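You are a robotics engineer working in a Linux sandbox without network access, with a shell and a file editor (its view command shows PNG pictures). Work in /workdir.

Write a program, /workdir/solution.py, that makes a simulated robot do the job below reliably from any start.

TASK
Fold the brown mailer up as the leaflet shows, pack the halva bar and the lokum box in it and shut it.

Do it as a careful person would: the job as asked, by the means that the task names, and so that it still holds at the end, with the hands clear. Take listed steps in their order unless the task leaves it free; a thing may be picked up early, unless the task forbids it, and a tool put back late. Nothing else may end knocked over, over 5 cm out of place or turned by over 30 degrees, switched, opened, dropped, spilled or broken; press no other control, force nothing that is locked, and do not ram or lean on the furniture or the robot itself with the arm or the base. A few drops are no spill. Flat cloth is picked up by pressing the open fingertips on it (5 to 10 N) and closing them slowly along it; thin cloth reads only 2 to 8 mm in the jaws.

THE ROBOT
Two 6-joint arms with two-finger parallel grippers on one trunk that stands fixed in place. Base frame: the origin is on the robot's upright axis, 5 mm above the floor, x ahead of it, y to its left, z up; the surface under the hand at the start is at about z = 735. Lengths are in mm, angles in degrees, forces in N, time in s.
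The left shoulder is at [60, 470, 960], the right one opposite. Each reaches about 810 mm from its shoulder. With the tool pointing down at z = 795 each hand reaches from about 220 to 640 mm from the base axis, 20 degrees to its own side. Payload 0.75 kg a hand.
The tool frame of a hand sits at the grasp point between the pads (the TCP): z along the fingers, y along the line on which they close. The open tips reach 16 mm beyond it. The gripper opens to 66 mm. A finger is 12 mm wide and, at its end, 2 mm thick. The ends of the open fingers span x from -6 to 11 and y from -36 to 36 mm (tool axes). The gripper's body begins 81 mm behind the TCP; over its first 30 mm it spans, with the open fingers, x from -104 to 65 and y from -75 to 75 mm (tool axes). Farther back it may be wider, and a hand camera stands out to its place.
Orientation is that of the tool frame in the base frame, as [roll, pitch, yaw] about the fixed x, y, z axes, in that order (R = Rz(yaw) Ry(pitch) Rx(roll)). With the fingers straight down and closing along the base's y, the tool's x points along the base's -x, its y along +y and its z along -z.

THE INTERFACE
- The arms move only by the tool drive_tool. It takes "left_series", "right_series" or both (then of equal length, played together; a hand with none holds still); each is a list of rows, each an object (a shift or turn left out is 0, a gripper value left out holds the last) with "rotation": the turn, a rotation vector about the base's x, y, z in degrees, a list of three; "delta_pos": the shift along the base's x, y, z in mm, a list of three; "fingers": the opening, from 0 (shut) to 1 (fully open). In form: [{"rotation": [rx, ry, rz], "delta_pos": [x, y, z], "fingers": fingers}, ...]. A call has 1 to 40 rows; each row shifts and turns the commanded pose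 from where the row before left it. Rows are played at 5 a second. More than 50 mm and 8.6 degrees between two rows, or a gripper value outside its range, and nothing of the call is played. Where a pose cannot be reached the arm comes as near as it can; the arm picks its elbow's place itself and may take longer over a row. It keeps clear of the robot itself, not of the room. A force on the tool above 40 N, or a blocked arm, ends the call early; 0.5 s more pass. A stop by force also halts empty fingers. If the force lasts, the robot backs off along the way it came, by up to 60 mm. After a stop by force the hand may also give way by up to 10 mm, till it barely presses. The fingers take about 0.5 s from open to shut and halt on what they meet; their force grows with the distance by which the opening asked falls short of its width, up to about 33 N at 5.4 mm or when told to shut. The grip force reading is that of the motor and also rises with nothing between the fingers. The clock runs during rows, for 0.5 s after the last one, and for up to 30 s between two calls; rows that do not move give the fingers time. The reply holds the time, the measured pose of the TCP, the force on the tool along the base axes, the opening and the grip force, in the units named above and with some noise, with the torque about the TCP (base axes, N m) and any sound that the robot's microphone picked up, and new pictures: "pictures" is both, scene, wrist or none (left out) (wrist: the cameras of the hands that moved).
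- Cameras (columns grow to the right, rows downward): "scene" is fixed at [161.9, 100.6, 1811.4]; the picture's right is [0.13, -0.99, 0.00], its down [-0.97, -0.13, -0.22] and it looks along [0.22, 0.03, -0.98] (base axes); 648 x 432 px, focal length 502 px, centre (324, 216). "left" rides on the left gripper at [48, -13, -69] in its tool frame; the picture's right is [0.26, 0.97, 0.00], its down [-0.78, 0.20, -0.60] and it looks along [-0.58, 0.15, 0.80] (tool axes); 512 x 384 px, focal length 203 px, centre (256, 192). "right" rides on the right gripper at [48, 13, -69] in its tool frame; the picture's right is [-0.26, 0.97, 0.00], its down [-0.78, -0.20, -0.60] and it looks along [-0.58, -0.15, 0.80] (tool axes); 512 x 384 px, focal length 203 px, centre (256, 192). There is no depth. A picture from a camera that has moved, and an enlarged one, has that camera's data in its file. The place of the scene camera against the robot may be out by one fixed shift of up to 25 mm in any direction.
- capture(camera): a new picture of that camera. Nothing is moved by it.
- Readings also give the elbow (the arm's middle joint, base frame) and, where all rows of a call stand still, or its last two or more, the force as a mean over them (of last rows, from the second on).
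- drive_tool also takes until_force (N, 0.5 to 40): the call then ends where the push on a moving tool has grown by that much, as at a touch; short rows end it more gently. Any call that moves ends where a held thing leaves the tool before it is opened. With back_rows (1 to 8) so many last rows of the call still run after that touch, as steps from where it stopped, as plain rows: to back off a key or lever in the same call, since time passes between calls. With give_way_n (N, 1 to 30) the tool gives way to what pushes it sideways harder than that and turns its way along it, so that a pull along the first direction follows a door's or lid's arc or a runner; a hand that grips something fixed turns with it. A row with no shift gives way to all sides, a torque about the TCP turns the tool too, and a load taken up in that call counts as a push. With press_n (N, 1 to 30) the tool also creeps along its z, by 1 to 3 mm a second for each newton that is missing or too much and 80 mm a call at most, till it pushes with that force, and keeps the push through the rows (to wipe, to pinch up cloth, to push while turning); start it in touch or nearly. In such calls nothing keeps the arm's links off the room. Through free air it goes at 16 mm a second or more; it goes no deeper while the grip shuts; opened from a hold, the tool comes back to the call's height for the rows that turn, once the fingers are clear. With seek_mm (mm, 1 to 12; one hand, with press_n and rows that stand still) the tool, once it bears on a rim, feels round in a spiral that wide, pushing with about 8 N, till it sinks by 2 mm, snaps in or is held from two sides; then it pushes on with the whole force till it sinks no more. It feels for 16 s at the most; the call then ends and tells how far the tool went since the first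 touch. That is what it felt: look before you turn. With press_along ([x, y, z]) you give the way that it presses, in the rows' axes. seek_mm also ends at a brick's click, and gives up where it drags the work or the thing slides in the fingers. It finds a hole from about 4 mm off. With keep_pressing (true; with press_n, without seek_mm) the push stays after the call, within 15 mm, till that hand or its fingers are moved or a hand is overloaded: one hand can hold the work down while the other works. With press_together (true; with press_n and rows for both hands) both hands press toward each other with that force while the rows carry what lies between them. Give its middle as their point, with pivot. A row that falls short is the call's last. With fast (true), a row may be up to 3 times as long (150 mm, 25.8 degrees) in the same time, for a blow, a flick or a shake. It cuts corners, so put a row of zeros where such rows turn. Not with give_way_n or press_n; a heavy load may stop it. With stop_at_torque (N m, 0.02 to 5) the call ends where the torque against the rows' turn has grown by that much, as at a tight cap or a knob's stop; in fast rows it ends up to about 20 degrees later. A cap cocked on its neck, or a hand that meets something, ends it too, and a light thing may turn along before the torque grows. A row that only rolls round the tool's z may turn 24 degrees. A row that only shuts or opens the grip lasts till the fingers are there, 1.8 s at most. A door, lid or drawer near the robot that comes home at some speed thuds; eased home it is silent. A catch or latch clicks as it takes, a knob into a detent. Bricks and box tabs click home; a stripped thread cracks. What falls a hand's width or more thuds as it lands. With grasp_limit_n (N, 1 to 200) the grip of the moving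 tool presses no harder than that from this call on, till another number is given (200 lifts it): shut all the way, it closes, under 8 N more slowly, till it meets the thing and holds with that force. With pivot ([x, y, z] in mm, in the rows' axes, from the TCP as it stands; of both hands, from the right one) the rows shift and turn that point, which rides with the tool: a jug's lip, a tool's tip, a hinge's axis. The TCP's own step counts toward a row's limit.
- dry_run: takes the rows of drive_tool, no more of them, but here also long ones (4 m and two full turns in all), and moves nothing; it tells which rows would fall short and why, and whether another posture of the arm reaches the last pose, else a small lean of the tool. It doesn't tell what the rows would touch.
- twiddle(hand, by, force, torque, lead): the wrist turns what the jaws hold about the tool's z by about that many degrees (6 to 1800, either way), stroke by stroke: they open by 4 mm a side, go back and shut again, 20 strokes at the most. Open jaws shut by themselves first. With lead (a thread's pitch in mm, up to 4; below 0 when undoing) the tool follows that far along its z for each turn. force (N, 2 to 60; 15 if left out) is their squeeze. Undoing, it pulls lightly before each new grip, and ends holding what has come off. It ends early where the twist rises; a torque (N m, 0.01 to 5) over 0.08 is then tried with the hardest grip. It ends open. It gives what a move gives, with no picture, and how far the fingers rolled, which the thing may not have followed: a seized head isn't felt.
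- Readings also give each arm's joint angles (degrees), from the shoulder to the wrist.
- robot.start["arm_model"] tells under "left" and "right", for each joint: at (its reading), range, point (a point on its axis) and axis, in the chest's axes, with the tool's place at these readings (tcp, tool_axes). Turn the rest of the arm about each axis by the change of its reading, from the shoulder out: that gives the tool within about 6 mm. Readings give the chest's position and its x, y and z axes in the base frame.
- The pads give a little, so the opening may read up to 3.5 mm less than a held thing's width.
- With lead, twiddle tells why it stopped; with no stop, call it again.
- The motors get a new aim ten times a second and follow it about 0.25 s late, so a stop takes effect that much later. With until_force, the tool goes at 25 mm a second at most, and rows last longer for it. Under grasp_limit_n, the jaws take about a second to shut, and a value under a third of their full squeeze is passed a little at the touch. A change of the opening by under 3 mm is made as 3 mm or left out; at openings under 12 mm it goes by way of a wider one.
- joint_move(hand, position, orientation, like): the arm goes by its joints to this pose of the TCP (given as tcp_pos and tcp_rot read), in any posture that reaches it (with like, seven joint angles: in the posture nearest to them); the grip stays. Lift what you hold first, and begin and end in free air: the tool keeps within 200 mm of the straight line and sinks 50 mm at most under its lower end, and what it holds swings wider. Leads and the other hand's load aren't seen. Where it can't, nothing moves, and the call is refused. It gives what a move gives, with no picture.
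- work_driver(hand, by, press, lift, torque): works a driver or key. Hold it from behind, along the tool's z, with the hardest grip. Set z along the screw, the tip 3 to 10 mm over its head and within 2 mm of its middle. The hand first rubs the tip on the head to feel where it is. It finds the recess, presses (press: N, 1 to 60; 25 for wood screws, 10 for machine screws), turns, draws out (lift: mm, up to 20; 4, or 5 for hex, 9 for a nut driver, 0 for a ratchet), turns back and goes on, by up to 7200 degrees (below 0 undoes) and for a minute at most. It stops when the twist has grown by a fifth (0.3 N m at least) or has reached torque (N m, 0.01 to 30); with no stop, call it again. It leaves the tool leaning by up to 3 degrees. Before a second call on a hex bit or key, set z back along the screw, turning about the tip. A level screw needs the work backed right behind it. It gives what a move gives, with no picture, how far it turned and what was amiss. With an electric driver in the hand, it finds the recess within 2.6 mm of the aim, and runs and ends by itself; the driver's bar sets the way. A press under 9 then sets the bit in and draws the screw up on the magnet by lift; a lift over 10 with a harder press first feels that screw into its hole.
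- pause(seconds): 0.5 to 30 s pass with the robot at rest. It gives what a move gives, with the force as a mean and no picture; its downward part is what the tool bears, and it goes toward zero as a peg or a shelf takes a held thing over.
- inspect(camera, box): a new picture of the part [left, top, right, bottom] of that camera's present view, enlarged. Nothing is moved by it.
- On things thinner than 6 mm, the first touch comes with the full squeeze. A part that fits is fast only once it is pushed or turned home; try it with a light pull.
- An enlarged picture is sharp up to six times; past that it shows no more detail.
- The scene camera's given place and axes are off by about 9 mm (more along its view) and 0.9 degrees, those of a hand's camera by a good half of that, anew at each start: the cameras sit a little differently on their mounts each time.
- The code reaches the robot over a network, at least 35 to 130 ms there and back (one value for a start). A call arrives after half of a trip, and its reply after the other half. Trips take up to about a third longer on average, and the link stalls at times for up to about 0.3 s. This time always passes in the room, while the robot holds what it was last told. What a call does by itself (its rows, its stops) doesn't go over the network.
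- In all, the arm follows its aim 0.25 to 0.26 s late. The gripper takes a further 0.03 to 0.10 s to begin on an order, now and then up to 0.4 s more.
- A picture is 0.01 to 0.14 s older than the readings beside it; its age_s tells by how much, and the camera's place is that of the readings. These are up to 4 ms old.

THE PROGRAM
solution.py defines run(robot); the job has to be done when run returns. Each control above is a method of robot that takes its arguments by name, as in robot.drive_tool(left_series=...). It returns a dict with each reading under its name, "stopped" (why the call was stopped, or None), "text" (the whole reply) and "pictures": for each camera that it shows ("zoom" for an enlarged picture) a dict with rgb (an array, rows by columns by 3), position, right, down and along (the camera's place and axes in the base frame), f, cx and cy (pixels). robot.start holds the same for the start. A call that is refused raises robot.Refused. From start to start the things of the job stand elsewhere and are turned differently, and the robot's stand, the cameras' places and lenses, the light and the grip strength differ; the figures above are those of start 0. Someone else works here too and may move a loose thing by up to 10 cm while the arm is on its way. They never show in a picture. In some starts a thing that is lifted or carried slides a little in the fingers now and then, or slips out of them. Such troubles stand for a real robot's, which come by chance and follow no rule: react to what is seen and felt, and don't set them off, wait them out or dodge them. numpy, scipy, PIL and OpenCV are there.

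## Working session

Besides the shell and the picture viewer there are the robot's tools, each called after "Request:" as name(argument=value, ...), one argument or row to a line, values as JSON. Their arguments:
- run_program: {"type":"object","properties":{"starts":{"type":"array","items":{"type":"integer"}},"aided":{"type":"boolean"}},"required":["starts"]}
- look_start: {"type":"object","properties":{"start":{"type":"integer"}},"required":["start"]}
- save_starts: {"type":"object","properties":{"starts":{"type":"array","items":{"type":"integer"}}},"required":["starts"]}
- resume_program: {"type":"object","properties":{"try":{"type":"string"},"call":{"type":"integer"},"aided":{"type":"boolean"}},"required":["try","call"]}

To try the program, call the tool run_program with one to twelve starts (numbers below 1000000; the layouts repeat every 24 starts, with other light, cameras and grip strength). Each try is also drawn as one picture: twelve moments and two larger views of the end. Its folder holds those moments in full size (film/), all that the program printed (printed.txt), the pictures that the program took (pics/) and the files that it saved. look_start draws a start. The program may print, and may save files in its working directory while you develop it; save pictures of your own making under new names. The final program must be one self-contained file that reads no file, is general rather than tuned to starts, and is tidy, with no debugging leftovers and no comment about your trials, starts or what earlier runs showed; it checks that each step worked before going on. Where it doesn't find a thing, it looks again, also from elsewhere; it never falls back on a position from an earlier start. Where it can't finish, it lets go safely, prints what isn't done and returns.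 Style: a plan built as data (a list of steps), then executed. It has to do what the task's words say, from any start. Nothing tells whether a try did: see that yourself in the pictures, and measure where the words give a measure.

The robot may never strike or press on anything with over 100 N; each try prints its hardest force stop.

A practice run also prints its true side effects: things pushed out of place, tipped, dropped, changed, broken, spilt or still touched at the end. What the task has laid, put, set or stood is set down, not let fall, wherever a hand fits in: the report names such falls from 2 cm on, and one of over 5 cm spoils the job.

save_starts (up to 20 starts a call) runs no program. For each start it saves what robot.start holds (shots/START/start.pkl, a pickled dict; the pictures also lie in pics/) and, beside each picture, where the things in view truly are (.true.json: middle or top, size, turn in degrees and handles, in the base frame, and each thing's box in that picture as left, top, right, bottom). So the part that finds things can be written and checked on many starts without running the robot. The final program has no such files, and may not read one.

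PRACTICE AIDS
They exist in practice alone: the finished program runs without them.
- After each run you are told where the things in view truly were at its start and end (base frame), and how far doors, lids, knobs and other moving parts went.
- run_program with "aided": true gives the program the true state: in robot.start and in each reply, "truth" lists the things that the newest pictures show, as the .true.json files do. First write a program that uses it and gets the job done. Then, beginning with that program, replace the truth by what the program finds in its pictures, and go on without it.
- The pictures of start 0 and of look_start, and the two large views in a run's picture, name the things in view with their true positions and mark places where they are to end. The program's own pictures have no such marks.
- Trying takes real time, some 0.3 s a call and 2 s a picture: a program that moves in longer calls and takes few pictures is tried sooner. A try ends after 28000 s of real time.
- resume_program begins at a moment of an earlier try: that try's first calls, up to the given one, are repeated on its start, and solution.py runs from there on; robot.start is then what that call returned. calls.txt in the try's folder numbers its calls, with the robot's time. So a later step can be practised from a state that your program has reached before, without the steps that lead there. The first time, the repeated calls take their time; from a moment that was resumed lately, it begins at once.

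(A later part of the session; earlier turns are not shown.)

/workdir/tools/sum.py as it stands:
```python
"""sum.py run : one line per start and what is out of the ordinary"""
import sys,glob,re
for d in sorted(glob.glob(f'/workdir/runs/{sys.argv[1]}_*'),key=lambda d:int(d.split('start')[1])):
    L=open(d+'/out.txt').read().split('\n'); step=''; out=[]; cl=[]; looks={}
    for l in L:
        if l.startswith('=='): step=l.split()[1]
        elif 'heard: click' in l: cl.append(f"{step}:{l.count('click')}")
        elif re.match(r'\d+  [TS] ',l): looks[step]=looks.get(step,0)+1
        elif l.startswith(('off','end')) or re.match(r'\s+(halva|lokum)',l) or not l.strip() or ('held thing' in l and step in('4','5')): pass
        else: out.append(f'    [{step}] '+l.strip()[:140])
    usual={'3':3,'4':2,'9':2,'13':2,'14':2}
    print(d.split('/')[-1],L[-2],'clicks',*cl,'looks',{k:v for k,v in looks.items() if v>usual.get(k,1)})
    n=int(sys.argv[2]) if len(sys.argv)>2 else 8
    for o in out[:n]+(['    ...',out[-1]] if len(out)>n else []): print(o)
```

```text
truly, at the end (base frame, mm): brown mailer middle [355.0, 76.0, 733.0], turned -18.0 degrees; halva bar middle [488.0, 400.0, 740.0], turned 0.0 degrees; brown mailer inside top [356.0, 80.0, 734.0], turned -18.0 degrees; lokum box middle [531.0, -327.0, 740.0], turned 1.0 degrees; brown mailer left lid wing middle [306.0, 280.0, 733.0], turned to 0.0 degrees (shut 90.0, open 0.0); brown mailer tuck flap middle [436.0, 325.0, 732.0], turned to 0.1 degrees (shut 90.0, open 0.0); brown mailer front wall middle [327.0, -9.0, 735.0], turned to 4.8 degrees (shut 90.0, open 0.0); brown mailer right front ear middle [443.0, -45.0, 735.0], turned to 0.1 degrees (shut 90.0, open 0.0); brown mailer lid middle [410.0, 245.0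, 733.0], turned to -0.2 degrees (shut 90.0, open 0.0); brown mailer left front ear middle [212.0, 30.0, 735.0], turned to 0.7 degrees (shut 90.0, open 0.0); brown mailer left back ear middle [267.0, 197.0, 733.0], turned to 0.0 degrees (shut 90.0, open 0.0); brown mailer right outer wall middle [478.0, 36.0, 733.0], turned to 0.3 degrees (shut 90.0, open 0.0); brown mailer right wall top middle [510.0, 25.0, 733.0], turned to -0.0 degrees (shut 90.0, open 0.0); brown mailer back wall middle [383.0, 161.0, 733.0], turned to -0.3 degrees (shut 90.0, open 0.0); brown mailer right lid wing middle [514.0, 212.0, 733.0], turned to 0.0 degrees (shut 90.0, open 0.0); brown mailer right inner wall middle [541.0, 15.0, 733.0], turned to -0.0 degrees (shut 90.0, open 0.0)
truly, parts that move: brown mailer right wall top turns from 90 (shut) to 0 (open) degrees: 0 at the start, 0 to 0 on the way, -0 at the end; brown mailer right inner wall turns from 90 (shut) to 0 (open) degrees: 0 at the start, 0 to 0 on the way, -0 at the end; brown mailer right outer wall turns from 90 (shut) to 0 (open) degrees: -0 at the start, -0 to 0.4 on the way, 0.3 at the end; brown mailer right back ear turns from 90 (shut) to 0 (open) degrees: 0 at the start, 0 to 0.1 on the way, 0.1 at the end; brown mailer right front ear turns from 90 (shut) to 0 (open) degrees: -0 at the start, -0 to 0.1 on the way, 0.1 at the end; brown mailer right lid wing turns from 90 (shut) to 0 (open) degrees: 0 at the start, 0 to 0 on the way, 0 at the end; brown mailer back wall turns from 90 (shut) to 0 (open) degrees: -0 at the start, -1.5 to -0 on the way, -0.3 at the end; brown mailer front wall turns from 90 (shut) to 0 (open) degrees: 0 at the start, 0 to 4.8 on the way, 4.8 at the end
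FAILED 4 lift the edge of the front wall

start 12: the program ran to its end; ended at 754 s after 348 calls; force stops 0; side effects: none; picture: runs/084_start12/film.png
truly, at the start (base frame, mm): brown mailer middle [337.0, -137.0, 748.0], turned -96.0 degrees; halva bar middle [476.0, 238.0, 756.0], turned 90.0 degrees; brown mailer inside top [341.0, -138.0, 750.0], turned -96.0 degrees; lokum box middle [354.0, -462.0, 756.0], turned 130.0 degrees; brown mailer left wall top middle [354.0, 25.0, 748.0], turned to 0.0 degrees (shut 90.0, open 0.0); brown mailer left outer wall middle [350.0, -9.0, 748.0], turned to -0.0 degrees (shut 90.0, open 0.0); brown mailer left inner wall middle [357.0, 58.0, 748.0], turned to 0.0 degrees (shut 90.0, open 0.0); brown mailer right back ear middle [412.0, -267.0, 748.0], turned to 0.0 degrees (shut 90.0, open 0.0); brown mailer left front ear middle [262.0, -8.0, 748.0], turned to -0.0 degrees (shut 90.0, open 0.0); brown mailer right wall top middle [320.0, -299.0, 748.0], turned to 0.0 degrees (shut 90.0, open 0.0); brown mailer left back ear middle [437.0, -26.0, 748.0], turned to 0.0 degrees (shut 90.0, open 0.0); brown mailer right outer wall middle [324.0, -266.0, 748.0], turned to -0.0 degrees (shut 90.0, open 0.0); brown mailer right inner wall middle [317.0, -332.0, 748.0], turned to 0.0 degrees (shut 90.0, open 0.0); brown mailer right lid wing middle [503.0, -265.0, 748.0], turned to 0.0 degrees (shut 90.0, open 0.0); brown mailer right front ear middle [237.0, -249.0, 748.0], turned to -0.0 degrees (shut 90.0, open 0.0); brown mailer back wall middle [426.0, -146.0, 748.0], turned to -0.0 degrees (shut 90.0, open 0.0)
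truly, at the end (base frame, mm): brown mailer middle [313.0, -15.0, 804.0], turned -77.0 degrees; halva bar middle [466.0, 310.0, 756.0], turned 0.0 degrees; lokum box middle [349.0, -503.0, 756.0], turned 10.0 degrees; brown mailer left wall top middle [331.0, 128.0, 821.0], turned to 37.4 degrees (shut 90.0, open 0.0); brown mailer left inner wall middle [351.0, 104.0, 826.0], turned to 67.0 degrees (shut 90.0, open 0.0); brown mailer left front ear middle [310.0, 83.0, 848.0], turned to 86.7 degrees (shut 90.0, open 0.0); brown mailer left outer wall middle [310.0, 104.0, 812.0], turned to 52.2 degrees (shut 90.0, open 0.0); brown mailer right inner wall middle [404.0, -176.0, 823.0], turned to 1.1 degrees (shut 90.0, open 0.0); brown mailer right wall top middle [380.0, -155.0, 816.0], turned to 1.0 degrees (shut 90.0, open 0.0); brown mailer left back ear middle [339.0, 91.0, 775.0], turned to 82.8 degrees (shut 90.0, open 0.0); brown mailer right outer wall middle [356.0, -132.0, 810.0], turned to 35.2 degrees (shut 90.0, open 0.0); brown mailer right front ear middle [352.0, -105.0, 848.0], turned to 85.8 degrees (shut 90.0, open 0.0); brown mailer left lid wing middle [424.0, 122.0, 750.0], turned to 1.0 degrees (shut 90.0, open 0.0); brown mailer front wall middle [321.0, -13.0, 872.0], turned to 85.1 degrees (shut 90.0, open 0.0); brown mailer right back ear middle [381.0, -98.0, 775.0], turned to 86.8 degrees (shut 90.0, open 0.0); brown mailer back wall middle [361.0, -4.0, 748.0], turned to 71.2 degrees (shut 90.0, open 0.0)
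truly, parts that move: brown mailer left wall top turns from 90 (shut) to 0 (open) degrees: 0 at the start, 0 to 67.2 on the way, 37.4 at the end; brown mailer left outer wall turns from 90 (shut) to 0 (open) degrees: -0 at the start, -0 to 90.4 on the way, 52.2 at the end; brown mailer left inner wall turns from 90 (shut) to 0 (open) degrees: 0 at the start, 0 to 114.9 on the way, 67 at the end; brown mailer right back ear turns from 90 (shut) to 0 (open) degrees: 0 at the start, 0 to 147.7 on the way, 86.8 at the end; brown mailer left front ear turns from 90 (shut) to 0 (open) degrees: -0 at the start, -21.4 to 145.9 on the way, 86.7 at the end; brown mailer right wall top turns from 90 (shut) to 0 (open) degrees: 0 at the start, -0.4 to 8.3 on the way, 1 at the end; brown mailer left back ear turns from 90 (shut) to 0 (open) degrees: 0 at the start, 0 to 143.1 on the way, 82.8 at the end; brown mailer right outer wall turns from 90 (shut) to 0 (open) degrees: -0 at the start, -0 to 89.9 on the way, 35.2 at the end
FAILED 13 lock the left inner wall

start 18: the program ran to its end; ended at 1027 s after 485 calls; force stops 0; side effects: none; picture: runs/084_start18/film.png
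truly, at the start (base frame, mm): brown mailer middle [304.0, -37.0, 738.0], turned -132.0 degrees; halva bar middle [499.0, 308.0, 745.0], turned 27.0 degrees; brown mailer inside top [307.0, -40.0, 739.0], turned -132.0 degrees; lokum box middle [299.0, -291.0, 746.0], turned 172.0 degrees; brown mailer left front ear middle [319.0, 112.0, 738.0], turned to -0.0 degrees (shut 90.0, open 0.0); brown mailer right lid wing middle [363.0, -238.0, 738.0], turned to 0.0 degrees (shut 90.0, open 0.0); brown mailer left outer wall middle [390.0, 59.0, 738.0], turned to -0.0 degrees (shut 90.0, open 0.0); brown mailer lid middle [436.0, -156.0, 738.0], turned to -0.0 degrees (shut 90.0, open 0.0); brown mailer left wall top middle [412.0, 84.0, 738.0], turned to 0.0 degrees (shut 90.0, open 0.0); brown mailer right back ear middle [288.0, -186.0, 738.0], turned to 0.0 degrees (shut 90.0, open 0.0); brown mailer back wall middle [370.0, -97.0, 738.0], turned to -0.0 degrees (shut 90.0, open 0.0); brown mailer left inner wall middle [435.0, 109.0, 738.0], turned to 0.0 degrees (shut 90.0, open 0.0); brown mailer front wall middle [237.0, 23.0, 738.0], turned to 0.0 degrees (shut 90.0, open 0.0); brown mailer tuck flap middle [498.0, -212.0, 738.0], turned to -0.0 degrees (shut 90.0, open 0.0); brown mailer left back ear middle [450.0, -6.0, 738.0], turned to 0.0 degrees (shut 90.0, open 0.0); brown mailer right outer wall middle [217.0, -133.0, 738.0], turned to -0.0 degrees (shut 90.0, open 0.0)
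truly, at the end (base frame, mm): brown mailer middle [339.0, -41.0, 738.0], turned -90.0 degrees; brown mailer right wall top middle [338.0, -137.0, 799.0], turned to 94.5 degrees (shut 90.0, open 0.0); brown mailer left wall top middle [339.0, 54.0, 799.0], turned to 87.9 degrees (shut 90.0, open 0.0); brown mailer right outer wall middle [338.0, -140.0, 769.0], turned to 89.6 degrees (shut 90.0, open 0.0); brown mailer left outer wall middle [339.0, 57.0, 769.0], turned to 89.5 degrees (shut 90.0, open 0.0); brown mailer right inner wall middle [338.0, -133.0, 768.0], turned to 84.8 degrees (shut 90.0, open 0.0); brown mailer right lid wing middle [339.0, -127.0, 774.0], turned to 93.9 degrees (shut 90.0, open 0.0); brown mailer left inner wall middle [339.0, 50.0, 769.0], turned to 91.5 degrees (shut 90.0, open 0.0); brown mailer left lid wing middle [340.0, 44.0, 774.0], turned to 93.2 degrees (shut 90.0, open 0.0); brown mailer lid middle [339.0, -41.0, 797.0], turned to 91.5 degrees (shut 90.0, open 0.0); brown mailer front wall middle [279.0, -41.0, 768.0], turned to 89.3 degrees (shut 90.0, open 0.0); brown mailer tuck flap middle [282.0, -41.0, 767.0], turned to 88.0 degrees (shut 90.0, open 0.0); brown mailer back wall middle [397.0, -41.0, 769.0], turned to 90.8 degrees (shut 90.0, open 0.0)
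truly, parts that move: brown mailer left front ear turns from 90 (shut) to 0 (open) degrees: -0 at the start, -18.6 to 146.8 on the way, 89.5 at the end; brown mailer right lid wing turns from 90 (shut) to 0 (open) degrees: 0 at the start, -0.1 to 157.8 on the way, 93.9 at the end; brown mailer left outer wall turns from 90 (shut) to 0 (open) degrees: -0 at the start, -0 to 90.4 on the way, 89.5 at the end; brown mailer lid turns from 90 (shut) to 0 (open) degrees: -0 at the start, -3.1 to 91.5 on the way, 91.5 at the end; brown mailer left wall top turns from 90 (shut) to 0 (open) degrees: 0 at the start, 0 to 99 on the way, 87.9 at the end; brown mailer right back ear turns from 90 (shut) to 0 (open) degrees: 0 at the start, -0.4 to 140 on the way, 89.5 at the end; brown mailer back wall turns from 90 (shut) to 0 (open) degrees: -0 at the start, -0.1 to 130.1 on the way, 90.8 at the end; brown mailer left inner wall turns from 90 (shut) to 0 (open) degrees: 0 at the start, 0 to 109.5 on the way, 91.5 at the end

start 21: the program ran to its end; ended at 365 s after 191 calls; force stops 0; side effects: none; picture: runs/084_start21/film.png
truly, at the start (base frame, mm): brown mailer middle [377.0, 78.0, 748.0], turned -120.0 degrees; halva bar middle [450.0, 408.0, 755.0], turned -70.0 degrees; brown mailer inside top [380.0, 75.0, 749.0], turned -120.0 degrees; lokum box middle [309.0, -241.0, 756.0], turned 91.0 degrees; brown mailer left front ear middle [362.0, 227.0, 748.0], turned to -0.0 degrees (shut 90.0, open 0.0); brown mailer left wall top middle [459.0, 218.0, 748.0], turned to 0.0 degrees (shut 90.0, open 0.0); brown mailer left inner wall middle [476.0, 247.0, 748.0], turned to 0.0 degrees (shut 90.0, open 0.0); brown mailer left outer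 wall middle [442.0, 189.0, 748.0], turned to -0.0 degrees (shut 90.0, open 0.0); brown mailer right wall top middle [294.0, -63.0, 748.0], turned to 0.0 degrees (shut 90.0, open 0.0); brown mailer right inner wall middle [277.0, -92.0, 748.0], turned to 0.0 degrees (shut 90.0, open 0.0); brown mailer right outer wall middle [311.0, -34.0, 748.0], turned to -0.0 degrees (shut 90.0, open 0.0); brown mailer right front ear middle [239.0, 18.0, 748.0], turned to -0.0 degrees (shut 90.0, open 0.0); brown mailer right back ear middle [391.0, -72.0, 748.0], turned to 0.0 degrees (shut 90.0, open 0.0); brown mailer front wall middle [300.0, 123.0, 748.0], turned to 0.0 degrees (shut 90.0, open 0.0); brown mailer left back ear middle [514.0, 137.0, 748.0], turned to 0.0 degrees (shut 90.0, open 0.0); brown mailer back wall middle [454.0, 32.0, 748.0], turned to -0.0 degrees (shut 90.0, open 0.0)
truly, at the end (base frame, mm): brown mailer middle [353.0, -80.0, 748.0], turned -160.0 degrees; halva bar middle [450.0, 408.0, 755.0], turned -70.0 degrees; brown mailer inside top [354.0, -84.0, 750.0], turned -160.0 degrees; lokum box middle [483.0, -401.0, 756.0], turned -180.0 degrees; brown mailer right lid wing middle [311.0, -285.0, 748.0], turned to 0.0 degrees (shut 90.0, open 0.0); brown mailer tuck flap middle [442.0, -326.0, 748.0], turned to 0.0 degrees (shut 90.0, open 0.0); brown mailer front wall middle [322.0, 3.0, 755.0], turned to 13.4 degrees (shut 90.0, open 0.0); brown mailer left front ear middle [436.0, 44.0, 755.0], turned to 0.1 degrees (shut 90.0, open 0.0); brown mailer lid middle [413.0, -247.0, 748.0], turned to -0.0 degrees (shut 90.0, open 0.0); brown mailer right back ear middle [269.0, -204.0, 748.0], turned to 0.0 degrees (shut 90.0, open 0.0); brown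 mailer right front ear middle [209.0, -39.0, 755.0], turned to 0.1 degrees (shut 90.0, open 0.0); brown mailer left outer wall middle [474.0, -36.0, 748.0], turned to 0.1 degrees (shut 90.0, open 0.0); brown mailer back wall middle [383.0, -164.0, 748.0], turned to -0.0 degrees (shut 90.0, open 0.0); brown mailer left wall top middle [506.0, -24.0, 748.0], turned to -0.0 degrees (shut 90.0, open 0.0); brown mailer left inner wall middle [537.0, -13.0, 748.0], turned to -0.0 degrees (shut 90.0, open 0.0); brown mailer left lid wing middle [517.0, -210.0, 748.0], turned to 0.0 degrees (shut 90.0, open 0.0)
truly, parts that move: brown mailer left front ear turns from 90 (shut) to 0 (open) degrees: -0 at the start, -0 to 0.1 on the way, 0.1 at the end; brown mailer left wall top turns from 90 (shut) to 0 (open) degrees: 0 at the start, 0 to 0 on the way, -0 at the end; brown mailer left inner wall turns from 90 (shut) to 0 (open) degrees: 0 at the start, 0 to 0 on the way, -0 at the end; brown mailer left outer wall turns from 90 (shut) to 0 (open) degrees: -0 at the start, -0 to 0.2 on the way, 0.1 at the end; brown mailer right wall top turns from 90 (shut) to 0 (open) degrees: 0 at the start, 0 to 0 on the way, -0 at the end; brown mailer right inner wall turns from 90 (shut) to 0 (open) degrees: 0 at the start, 0 to 0 on the way, -0 at the end; brown mailer right outer wall turns from 90 (shut) to 0 (open) degrees: -0 at the start, -0 to 0.2 on the way, 0 at the end; brown mailer right front ear turns from 90 (shut) to 0 (open) degrees: -0 at the start, -0 to 0.1 on the way, 0.1 at the end
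FAILED 4 lift the edge of the front wall

start 47: the program ran to its end; ended at 951 s after 438 calls; force stops 0; side effects: none; picture: runs/084_start47/film.png
truly, at the start (base frame, mm): brown mailer middle [319.0, -162.0, 732.0], turned -121.0 degrees; halva bar middle [307.0, 216.0, 739.0], turned -138.0 degrees; brown mailer inside top [322.0, -164.0, 733.0], turned -121.0 degrees; lokum box middle [335.0, -533.0, 740.0], turned 95.0 degrees; brown mailer left front ear middle [307.0, -13.0, 732.0], turned to -0.0 degrees (shut 90.0, open 0.0); brown mailer front wall middle [242.0, -116.0, 732.0], turned to 0.0 degrees (shut 90.0, open 0.0); brown mailer left outer wall middle [386.0, -52.0, 732.0], turned to -0.0 degrees (shut 90.0, open 0.0); brown mailer left wall top middle [404.0, -24.0, 732.0], turned to 0.0 degrees (shut 90.0, open 0.0); brown mailer left inner wall middle [421.0, 5.0, 732.0], turned to 0.0 degrees (shut 90.0, open 0.0); brown mailer right back ear middle [331.0, -312.0, 732.0], turned to 0.0 degrees (shut 90.0, open 0.0); brown mailer right lid wing middle [414.0, -349.0, 732.0], turned to 0.0 degrees (shut 90.0, open 0.0); brown mailer left back ear middle [457.0, -105.0, 732.0], turned to 0.0 degrees (shut 90.0, open 0.0); brown mailer back wall middle [395.0, -209.0, 732.0], turned to -0.0 degrees (shut 90.0, open 0.0); brown mailer right inner wall middle [216.0, -330.0, 732.0], turned to 0.0 degrees (shut 90.0, open 0.0); brown mailer right wall top middle [234.0, -301.0, 732.0], turned to 0.0 degrees (shut 90.0, open 0.0); brown mailer right front ear middle [180.0, -220.0, 732.0], turned to -0.0 degrees (shut 90.0, open 0.0)
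truly, at the end (base frame, mm): brown mailer middle [363.0, -41.0, 732.0], turned -93.0 degrees; brown mailer right wall top middle [358.0, -136.0, 793.0], turned to 84.4 degrees (shut 90.0, open 0.0); brown mailer left wall top middle [368.0, 54.0, 793.0], turned to 86.7 degrees (shut 90.0, open 0.0); brown mailer right outer wall middle [358.0, -139.0, 762.0], turned to 89.6 degrees (shut 90.0, open 0.0); brown mailer left outer wall middle [368.0, 58.0, 762.0], turned to 89.6 degrees (shut 90.0, open 0.0); brown mailer right inner wall middle [358.0, -132.0, 763.0], turned to 94.9 degrees (shut 90.0, open 0.0); brown mailer right lid wing middle [359.0, -126.0, 768.0], turned to 94.3 degrees (shut 90.0, open 0.0); brown mailer left inner wall middle [368.0, 51.0, 763.0], turned to 92.6 degrees (shut 90.0, open 0.0); brown mailer left lid wing middle [368.0, 44.0, 768.0], turned to 94.4 degrees (shut 90.0, open 0.0); brown mailer lid middle [364.0, -41.0, 790.0], turned to 91.5 degrees (shut 90.0, open 0.0); brown mailer front wall middle [304.0, -38.0, 762.0], turned to 89.3 degrees (shut 90.0, open 0.0); brown mailer tuck flap middle [307.0, -38.0, 761.0], turned to 88.0 degrees (shut 90.0, open 0.0); brown mailer back wall middle [422.0, -44.0, 762.0], turned to 90.8 degrees (shut 90.0, open 0.0)
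truly, parts that move: brown mailer left front ear turns from 90 (shut) to 0 (open) degrees: -0 at the start, -20.3 to 144.5 on the way, 89.5 at the end; brown mailer front wall turns from 90 (shut) to 0 (open) degrees: 0 at the start, 0 to 145.3 on the way, 89.3 at the end; brown mailer left outer wall turns from 90 (shut) to 0 (open) degrees: -0 at the start, -0 to 90.4 on the way, 89.6 at the end; brown mailer left wall top turns from 90 (shut) to 0 (open) degrees: 0 at the start, 0 to 99.2 on the way, 86.7 at the end; brown mailer left inner wall turns from 90 (shut) to 0 (open) degrees: 0 at the start, 0 to 109.9 on the way, 92.6 at the end; brown mailer right back ear turns from 90 (shut) to 0 (open) degrees: 0 at the start, -0.6 to 143.9 on the way, 89.5 at the end; brown mailer right lid wing turns from 90 (shut) to 0 (open) degrees: 0 at the start, 0 to 158.6 on the way, 94.3 at the end; brown mailer left back ear turns from 90 (shut) to 0 (open) degrees: 0 at the start, -0.5 to 145 on the way, 89.5 at the end

start 38: the program ran to its end; ended at 369 s after 212 calls; force stops 0; side effects: none; picture: runs/084_start38/film.png
truly, at the start (base frame, mm): brown mailer middle [301.0, -108.0, 746.0], turned -124.0 degrees; halva bar middle [475.0, 153.0, 754.0], turned 151.0 degrees; brown mailer inside top [305.0, -110.0, 748.0], turned -124.0 degrees; lokum box middle [282.0, -451.0, 754.0], turned -21.0 degrees; brown mailer left wall top middle [393.0, 27.0, 746.0], turned to 0.0 degrees (shut 90.0, open 0.0); brown mailer left front ear middle [297.0, 42.0, 746.0], turned to -0.0 degrees (shut 90.0, open 0.0); brown mailer left outer wall middle [374.0, -1.0, 746.0], turned to -0.0 degrees (shut 90.0, open 0.0); brown mailer left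 inner wall middle [412.0, 54.0, 746.0], turned to 0.0 degrees (shut 90.0, open 0.0); brown mailer left back ear middle [442.0, -58.0, 746.0], turned to 0.0 degrees (shut 90.0, open 0.0); brown mailer front wall middle [228.0, -57.0, 746.0], turned to 0.0 degrees (shut 90.0, open 0.0); brown mailer back wall middle [375.0, -158.0, 746.0], turned to -0.0 degrees (shut 90.0, open 0.0); brown mailer left lid wing middle [510.0, -118.0, 746.0], turned to 0.0 degrees (shut 90.0, open 0.0); brown mailer right lid wing middle [387.0, -299.0, 746.0], turned to 0.0 degrees (shut 90.0, open 0.0); brown mailer lid middle [448.0, -208.0, 746.0], turned to -0.0 degrees (shut 90.0, open 0.0); brown mailer right back ear middle [306.0, -257.0, 746.0], turned to 0.0 degrees (shut 90.0, open 0.0); brown mailer right outer wall middle [228.0, -214.0, 746.0], turned to -0.0 degrees (shut 90.0, open 0.0)
truly, at the end (base frame, mm): brown mailer middle [345.0, -85.0, 746.0], turned -158.0 degrees; halva bar middle [466.0, 309.0, 754.0], turned -180.0 degrees; brown mailer inside top [347.0, -88.0, 748.0], turned -158.0 degrees; lokum box middle [315.0, -522.0, 754.0], turned -91.0 degrees; brown mailer right lid wing middle [310.0, -291.0, 746.0], turned to 0.0 degrees (shut 90.0, open 0.0); brown mailer tuck flap middle [443.0, -328.0, 746.0], turned to 0.0 degrees (shut 90.0, open 0.0); brown mailer left front ear middle [425.0, 42.0, 746.0], turned to 0.1 degrees (shut 90.0, open 0.0); brown mailer front wall middle [312.0, -2.0, 746.0], turned to 0.0 degrees (shut 90.0, open 0.0); brown mailer lid middle [411.0, -249.0, 746.0], turned to -0.0 degrees (shut 90.0, open 0.0); brown mailer right back ear middle [266.0, -212.0, 746.0], turned to 0.0 degrees (shut 90.0, open 0.0); brown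 mailer left outer wall middle [465.0, -37.0, 746.0], turned to 0.0 degrees (shut 90.0, open 0.0); brown mailer right front ear middle [200.0, -48.0, 746.0], turned to 0.2 degrees (shut 90.0, open 0.0); brown mailer back wall middle [379.0, -168.0, 746.0], turned to -0.0 degrees (shut 90.0, open 0.0); brown mailer left wall top middle [496.0, -24.0, 746.0], turned to 0.0 degrees (shut 90.0, open 0.0); brown mailer left inner wall middle [527.0, -12.0, 746.0], turned to 0.0 degrees (shut 90.0, open 0.0); brown mailer left lid wing middle [513.0, -209.0, 746.0], turned to 0.0 degrees (shut 90.0, open 0.0)
truly, parts that move: brown mailer left wall top turns from 90 (shut) to 0 (open) degrees: 0 at the start, 0 to 0 on the way, 0 at the end; brown mailer left front ear turns from 90 (shut) to 0 (open) degrees: -0 at the start, -0 to 0.1 on the way, 0.1 at the end; brown mailer left outer wall turns from 90 (shut) to 0 (open) degrees: -0 at the start, -0 to 0.1 on the way, 0 at the end; brown mailer left inner wall turns from 90 (shut) to 0 (open) degrees: 0 at the start, 0 to 0 on the way, 0 at the end; brown mailer left back ear turns from 90 (shut) to 0 (open) degrees: 0 at the start, 0 to 0 on the way, 0 at the end; brown mailer front wall turns from 90 (shut) to 0 (open) degrees: 0 at the start, 0 to 0.1 on the way, 0 at the end; brown mailer back wall turns from 90 (shut) to 0 (open) degrees: -0 at the start, -0 to -0 on the way, -0 at the end; brown mailer left lid wing turns from 90 (shut) to 0 (open) degrees: 0 at the start, 0 to 0 on the way, 0 at the end
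FAILED 4 lift the edge of the front wall

start 9: the program ran to its end; ended at 1028 s after 460 calls; force stops 0; side effects: none; picture: runs/084_start9/film.png
truly, at the start (base frame, mm): brown mailer middle [308.0, -51.0, 735.0], turned -52.0 degrees; halva bar middle [256.0, 249.0, 743.0], turned 15.0 degrees; brown mailer inside top [311.0, -48.0, 737.0], turned -52.0 degrees; lokum box middle [442.0, -298.0, 743.0], turned 47.0 degrees; brown mailer left back ear middle [304.0, 99.0, 735.0], turned to 0.0 degrees (shut 90.0, open 0.0); brown mailer left lid wing middle [383.0, 145.0, 735.0], turned to 0.0 degrees (shut 90.0, open 0.0); brown mailer right inner wall middle [428.0, -206.0, 735.0], turned to 0.0 degrees (shut 90.0, open 0.0); brown mailer back wall middle [379.0, 4.0, 735.0], turned to -0.0 degrees (shut 90.0, open 0.0); brown mailer lid middle [449.0, 58.0, 735.0], turned to -0.0 degrees (shut 90.0, open 0.0); brown mailer right wall top middle [408.0, -180.0, 735.0], turned to 0.0 degrees (shut 90.0, open 0.0); brown mailer left outer wall middle [230.0, 52.0, 735.0], turned to -0.0 degrees (shut 90.0, open 0.0); brown mailer left wall top middle [209.0, 78.0, 735.0], turned to 0.0 degrees (shut 90.0, open 0.0); brown mailer right outer wall middle [387.0, -153.0, 735.0], turned to -0.0 degrees (shut 90.0, open 0.0); brown mailer right front ear middle [312.0, -200.0, 735.0], turned to -0.0 degrees (shut 90.0, open 0.0); brown mailer left inner wall middle [189.0, 105.0, 735.0], turned to 0.0 degrees (shut 90.0, open 0.0); brown mailer tuck flap middle [516.0, 109.0, 735.0], turned to -0.0 degrees (shut 90.0, open 0.0)
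truly, at the end (base frame, mm): brown mailer middle [358.0, -37.0, 735.0], turned -92.0 degrees; brown mailer left wall top middle [362.0, 58.0, 797.0], turned to 84.7 degrees (shut 90.0, open 0.0); brown mailer right wall top middle [355.0, -132.0, 796.0], turned to 88.9 degrees (shut 90.0, open 0.0); brown mailer left outer wall middle [362.0, 61.0, 766.0], turned to 89.6 degrees (shut 90.0, open 0.0); brown mailer left front ear middle [329.0, 59.0, 765.0], turned to 89.5 degrees (shut 90.0, open 0.0); brown mailer right outer wall middle [355.0, -135.0, 766.0], turned to 89.5 degrees (shut 90.0, open 0.0); brown mailer left inner wall middle [362.0, 54.0, 767.0], turned to 94.6 degrees (shut 90.0, open 0.0); brown mailer right front ear middle [322.0, -131.0, 765.0], turned to 89.5 degrees (shut 90.0, open 0.0); brown mailer left lid wing middle [362.0, 48.0, 771.0], turned to 95.5 degrees (shut 90.0, open 0.0); brown mailer right lid wing middle [355.0, -124.0, 771.0], turned to 90.8 degrees (shut 90.0, open 0.0); brown mailer right inner wall middle [355.0, -128.0, 766.0], turned to 90.4 degrees (shut 90.0, open 0.0); brown mailer lid middle [359.0, -37.0, 794.0], turned to 91.3 degrees (shut 90.0, open 0.0); brown mailer front wall middle [299.0, -35.0, 765.0], turned to 89.3 degrees (shut 90.0, open 0.0); brown mailer tuck flap middle [302.0, -35.0, 764.0], turned to 88.3 degrees (shut 90.0, open 0.0); brown mailer back wall middle [417.0, -39.0, 766.0], turned to 91.0 degrees (shut 90.0, open 0.0); leaflet middle [755.0, 105.0, 866.0], turned -81.0 degrees
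truly, parts that move: brown mailer left back ear turns from 90 (shut) to 0 (open) degrees: 0 at the start, 0 to 145.2 on the way, 89.5 at the end; brown mailer left lid wing turns from 90 (shut) to 0 (open) degrees: 0 at the start, 0 to 160.6 on the way, 95.5 at the end; brown mailer right inner wall turns from 90 (shut) to 0 (open) degrees: 0 at the start, 0 to 109.8 on the way, 90.4 at the end; brown mailer back wall turns from 90 (shut) to 0 (open) degrees: -0 at the start, -0 to 125.7 on the way, 91 at the end; brown mailer lid turns from 90 (shut) to 0 (open) degrees: -0 at the start, -3.5 to 91.3 on the way, 91.3 at the end; brown mailer right wall top turns from 90 (shut) to 0 (open) degrees: 0 at the start, 0 to 98.5 on the way, 88.9 at the end; brown mailer left outer wall turns from 90 (shut) to 0 (open) degrees: -0 at the start, -0 to 90.4 on the way, 89.6 at the end; brown mailer left wall top turns from 90 (shut) to 0 (open) degrees: 0 at the start, -0.2 to 99.3 on the way, 84.7 at the end
```

```bash
cd /workdir; python3 tools/sum.py 084
```

```text
084_start2 end 508 1067.0 clicks 13:2 14:2 looks {'2': 4}
    [2] make room beside the lokum box: the lokum box is nowhere to be seen
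    [2] make room beside the lokum box: the lokum box is nowhere to be seen
    [2] make room beside the lokum box: the lokum box is nowhere to be seen
084_start3 end 506 1081.5 clicks 13:2 14:2 looks {'1': 2, '2': 2}
    [1] ! 58 stopped in row 7 (left hand): the held thing left the tool; the commanded pose is now the measured one
    [1] make room beside the halva bar: stopped in row 7 (left hand): the held thing left the tool; the commanded pose is now the measured one
    [2] make room beside the lokum box: the lokum box has been moved
084_start7 end 199 380.8 clicks looks {'4': 7}
    [4] FAILED 4 lift the edge of the front wall
084_start9 end 460 1027.7 clicks 13:2 14:2 looks {'16': 2}
    [16] ! 345 stopped in row 23 (left hand): the held thing left the tool; the commanded pose is now the measured one
    [16] pack the halva bar: stopped in row 23 (left hand): the held thing left the tool; the commanded pose is now the measured one
084_start12 end 348 754.2 clicks looks {'13': 3}
    [13] lock the left inner wall: the jaws have not got the card
    [13] FAILED 13 lock the left inner wall
084_start18 end 485 1027.0 clicks 13:2 14:2 looks {'17': 3}
    [17] pack the lokum box: the lokum box has been moved
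    [17] ! 392 stopped in row 6 (right hand): the held thing left the tool; the commanded pose is now the measured one
    [17] pack the lokum box: stopped in row 6 (right hand): the held thing left the tool; the commanded pose is now the measured one
084_start20 end 85 160.4 clicks looks {'0': 2}
    [0] find the mailer: the pictures of the mailer do not agree
    [0] find the mailer: the pictures of the mailer do not agree
    [0] FAILED 0 find the mailer
084_start21 end 191 364.5 clicks looks {'4': 7}
    [4] FAILED 4 lift the edge of the front wall
084_start29 end 466 1037.6 clicks 13:2 14:2 looks {'4': 4}
084_start34 end 453 994.2 clicks 14:2 14:2 looks {'4': 3}
084_start38 end 212 369.0 clicks looks {'4': 7}
    [4] FAILED 4 lift the edge of the front wall
084_start47 end 438 950.8 clicks 13:2 14:2 looks {}
```

```bash
cd /workdir && ls && wc -l src/*.py && ls runs | tail -30
```

```text
exp
old
pics
runs
shots
solution.py
src
start0
tools
view
  221 src/arms.py
  636 src/job.py
  104 src/kin.py
  115 src/model.py
   71 src/plan.py
  318 src/see.py
    4 src/track.py
 1469 total
069_start22
070_start22
071_start22
072_start22
073_start22
074_start22
075_start22
076_start22
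077_start22
078_start22
079_start22
080_start22
081_start10
081_start13
081_start20
081_start3
082_start13
083_start13
084_start12
084_start18
084_start2
084_start20
084_start21
084_start29
084_start3
084_start34
084_start38
084_start47
084_start7
084_start9
```

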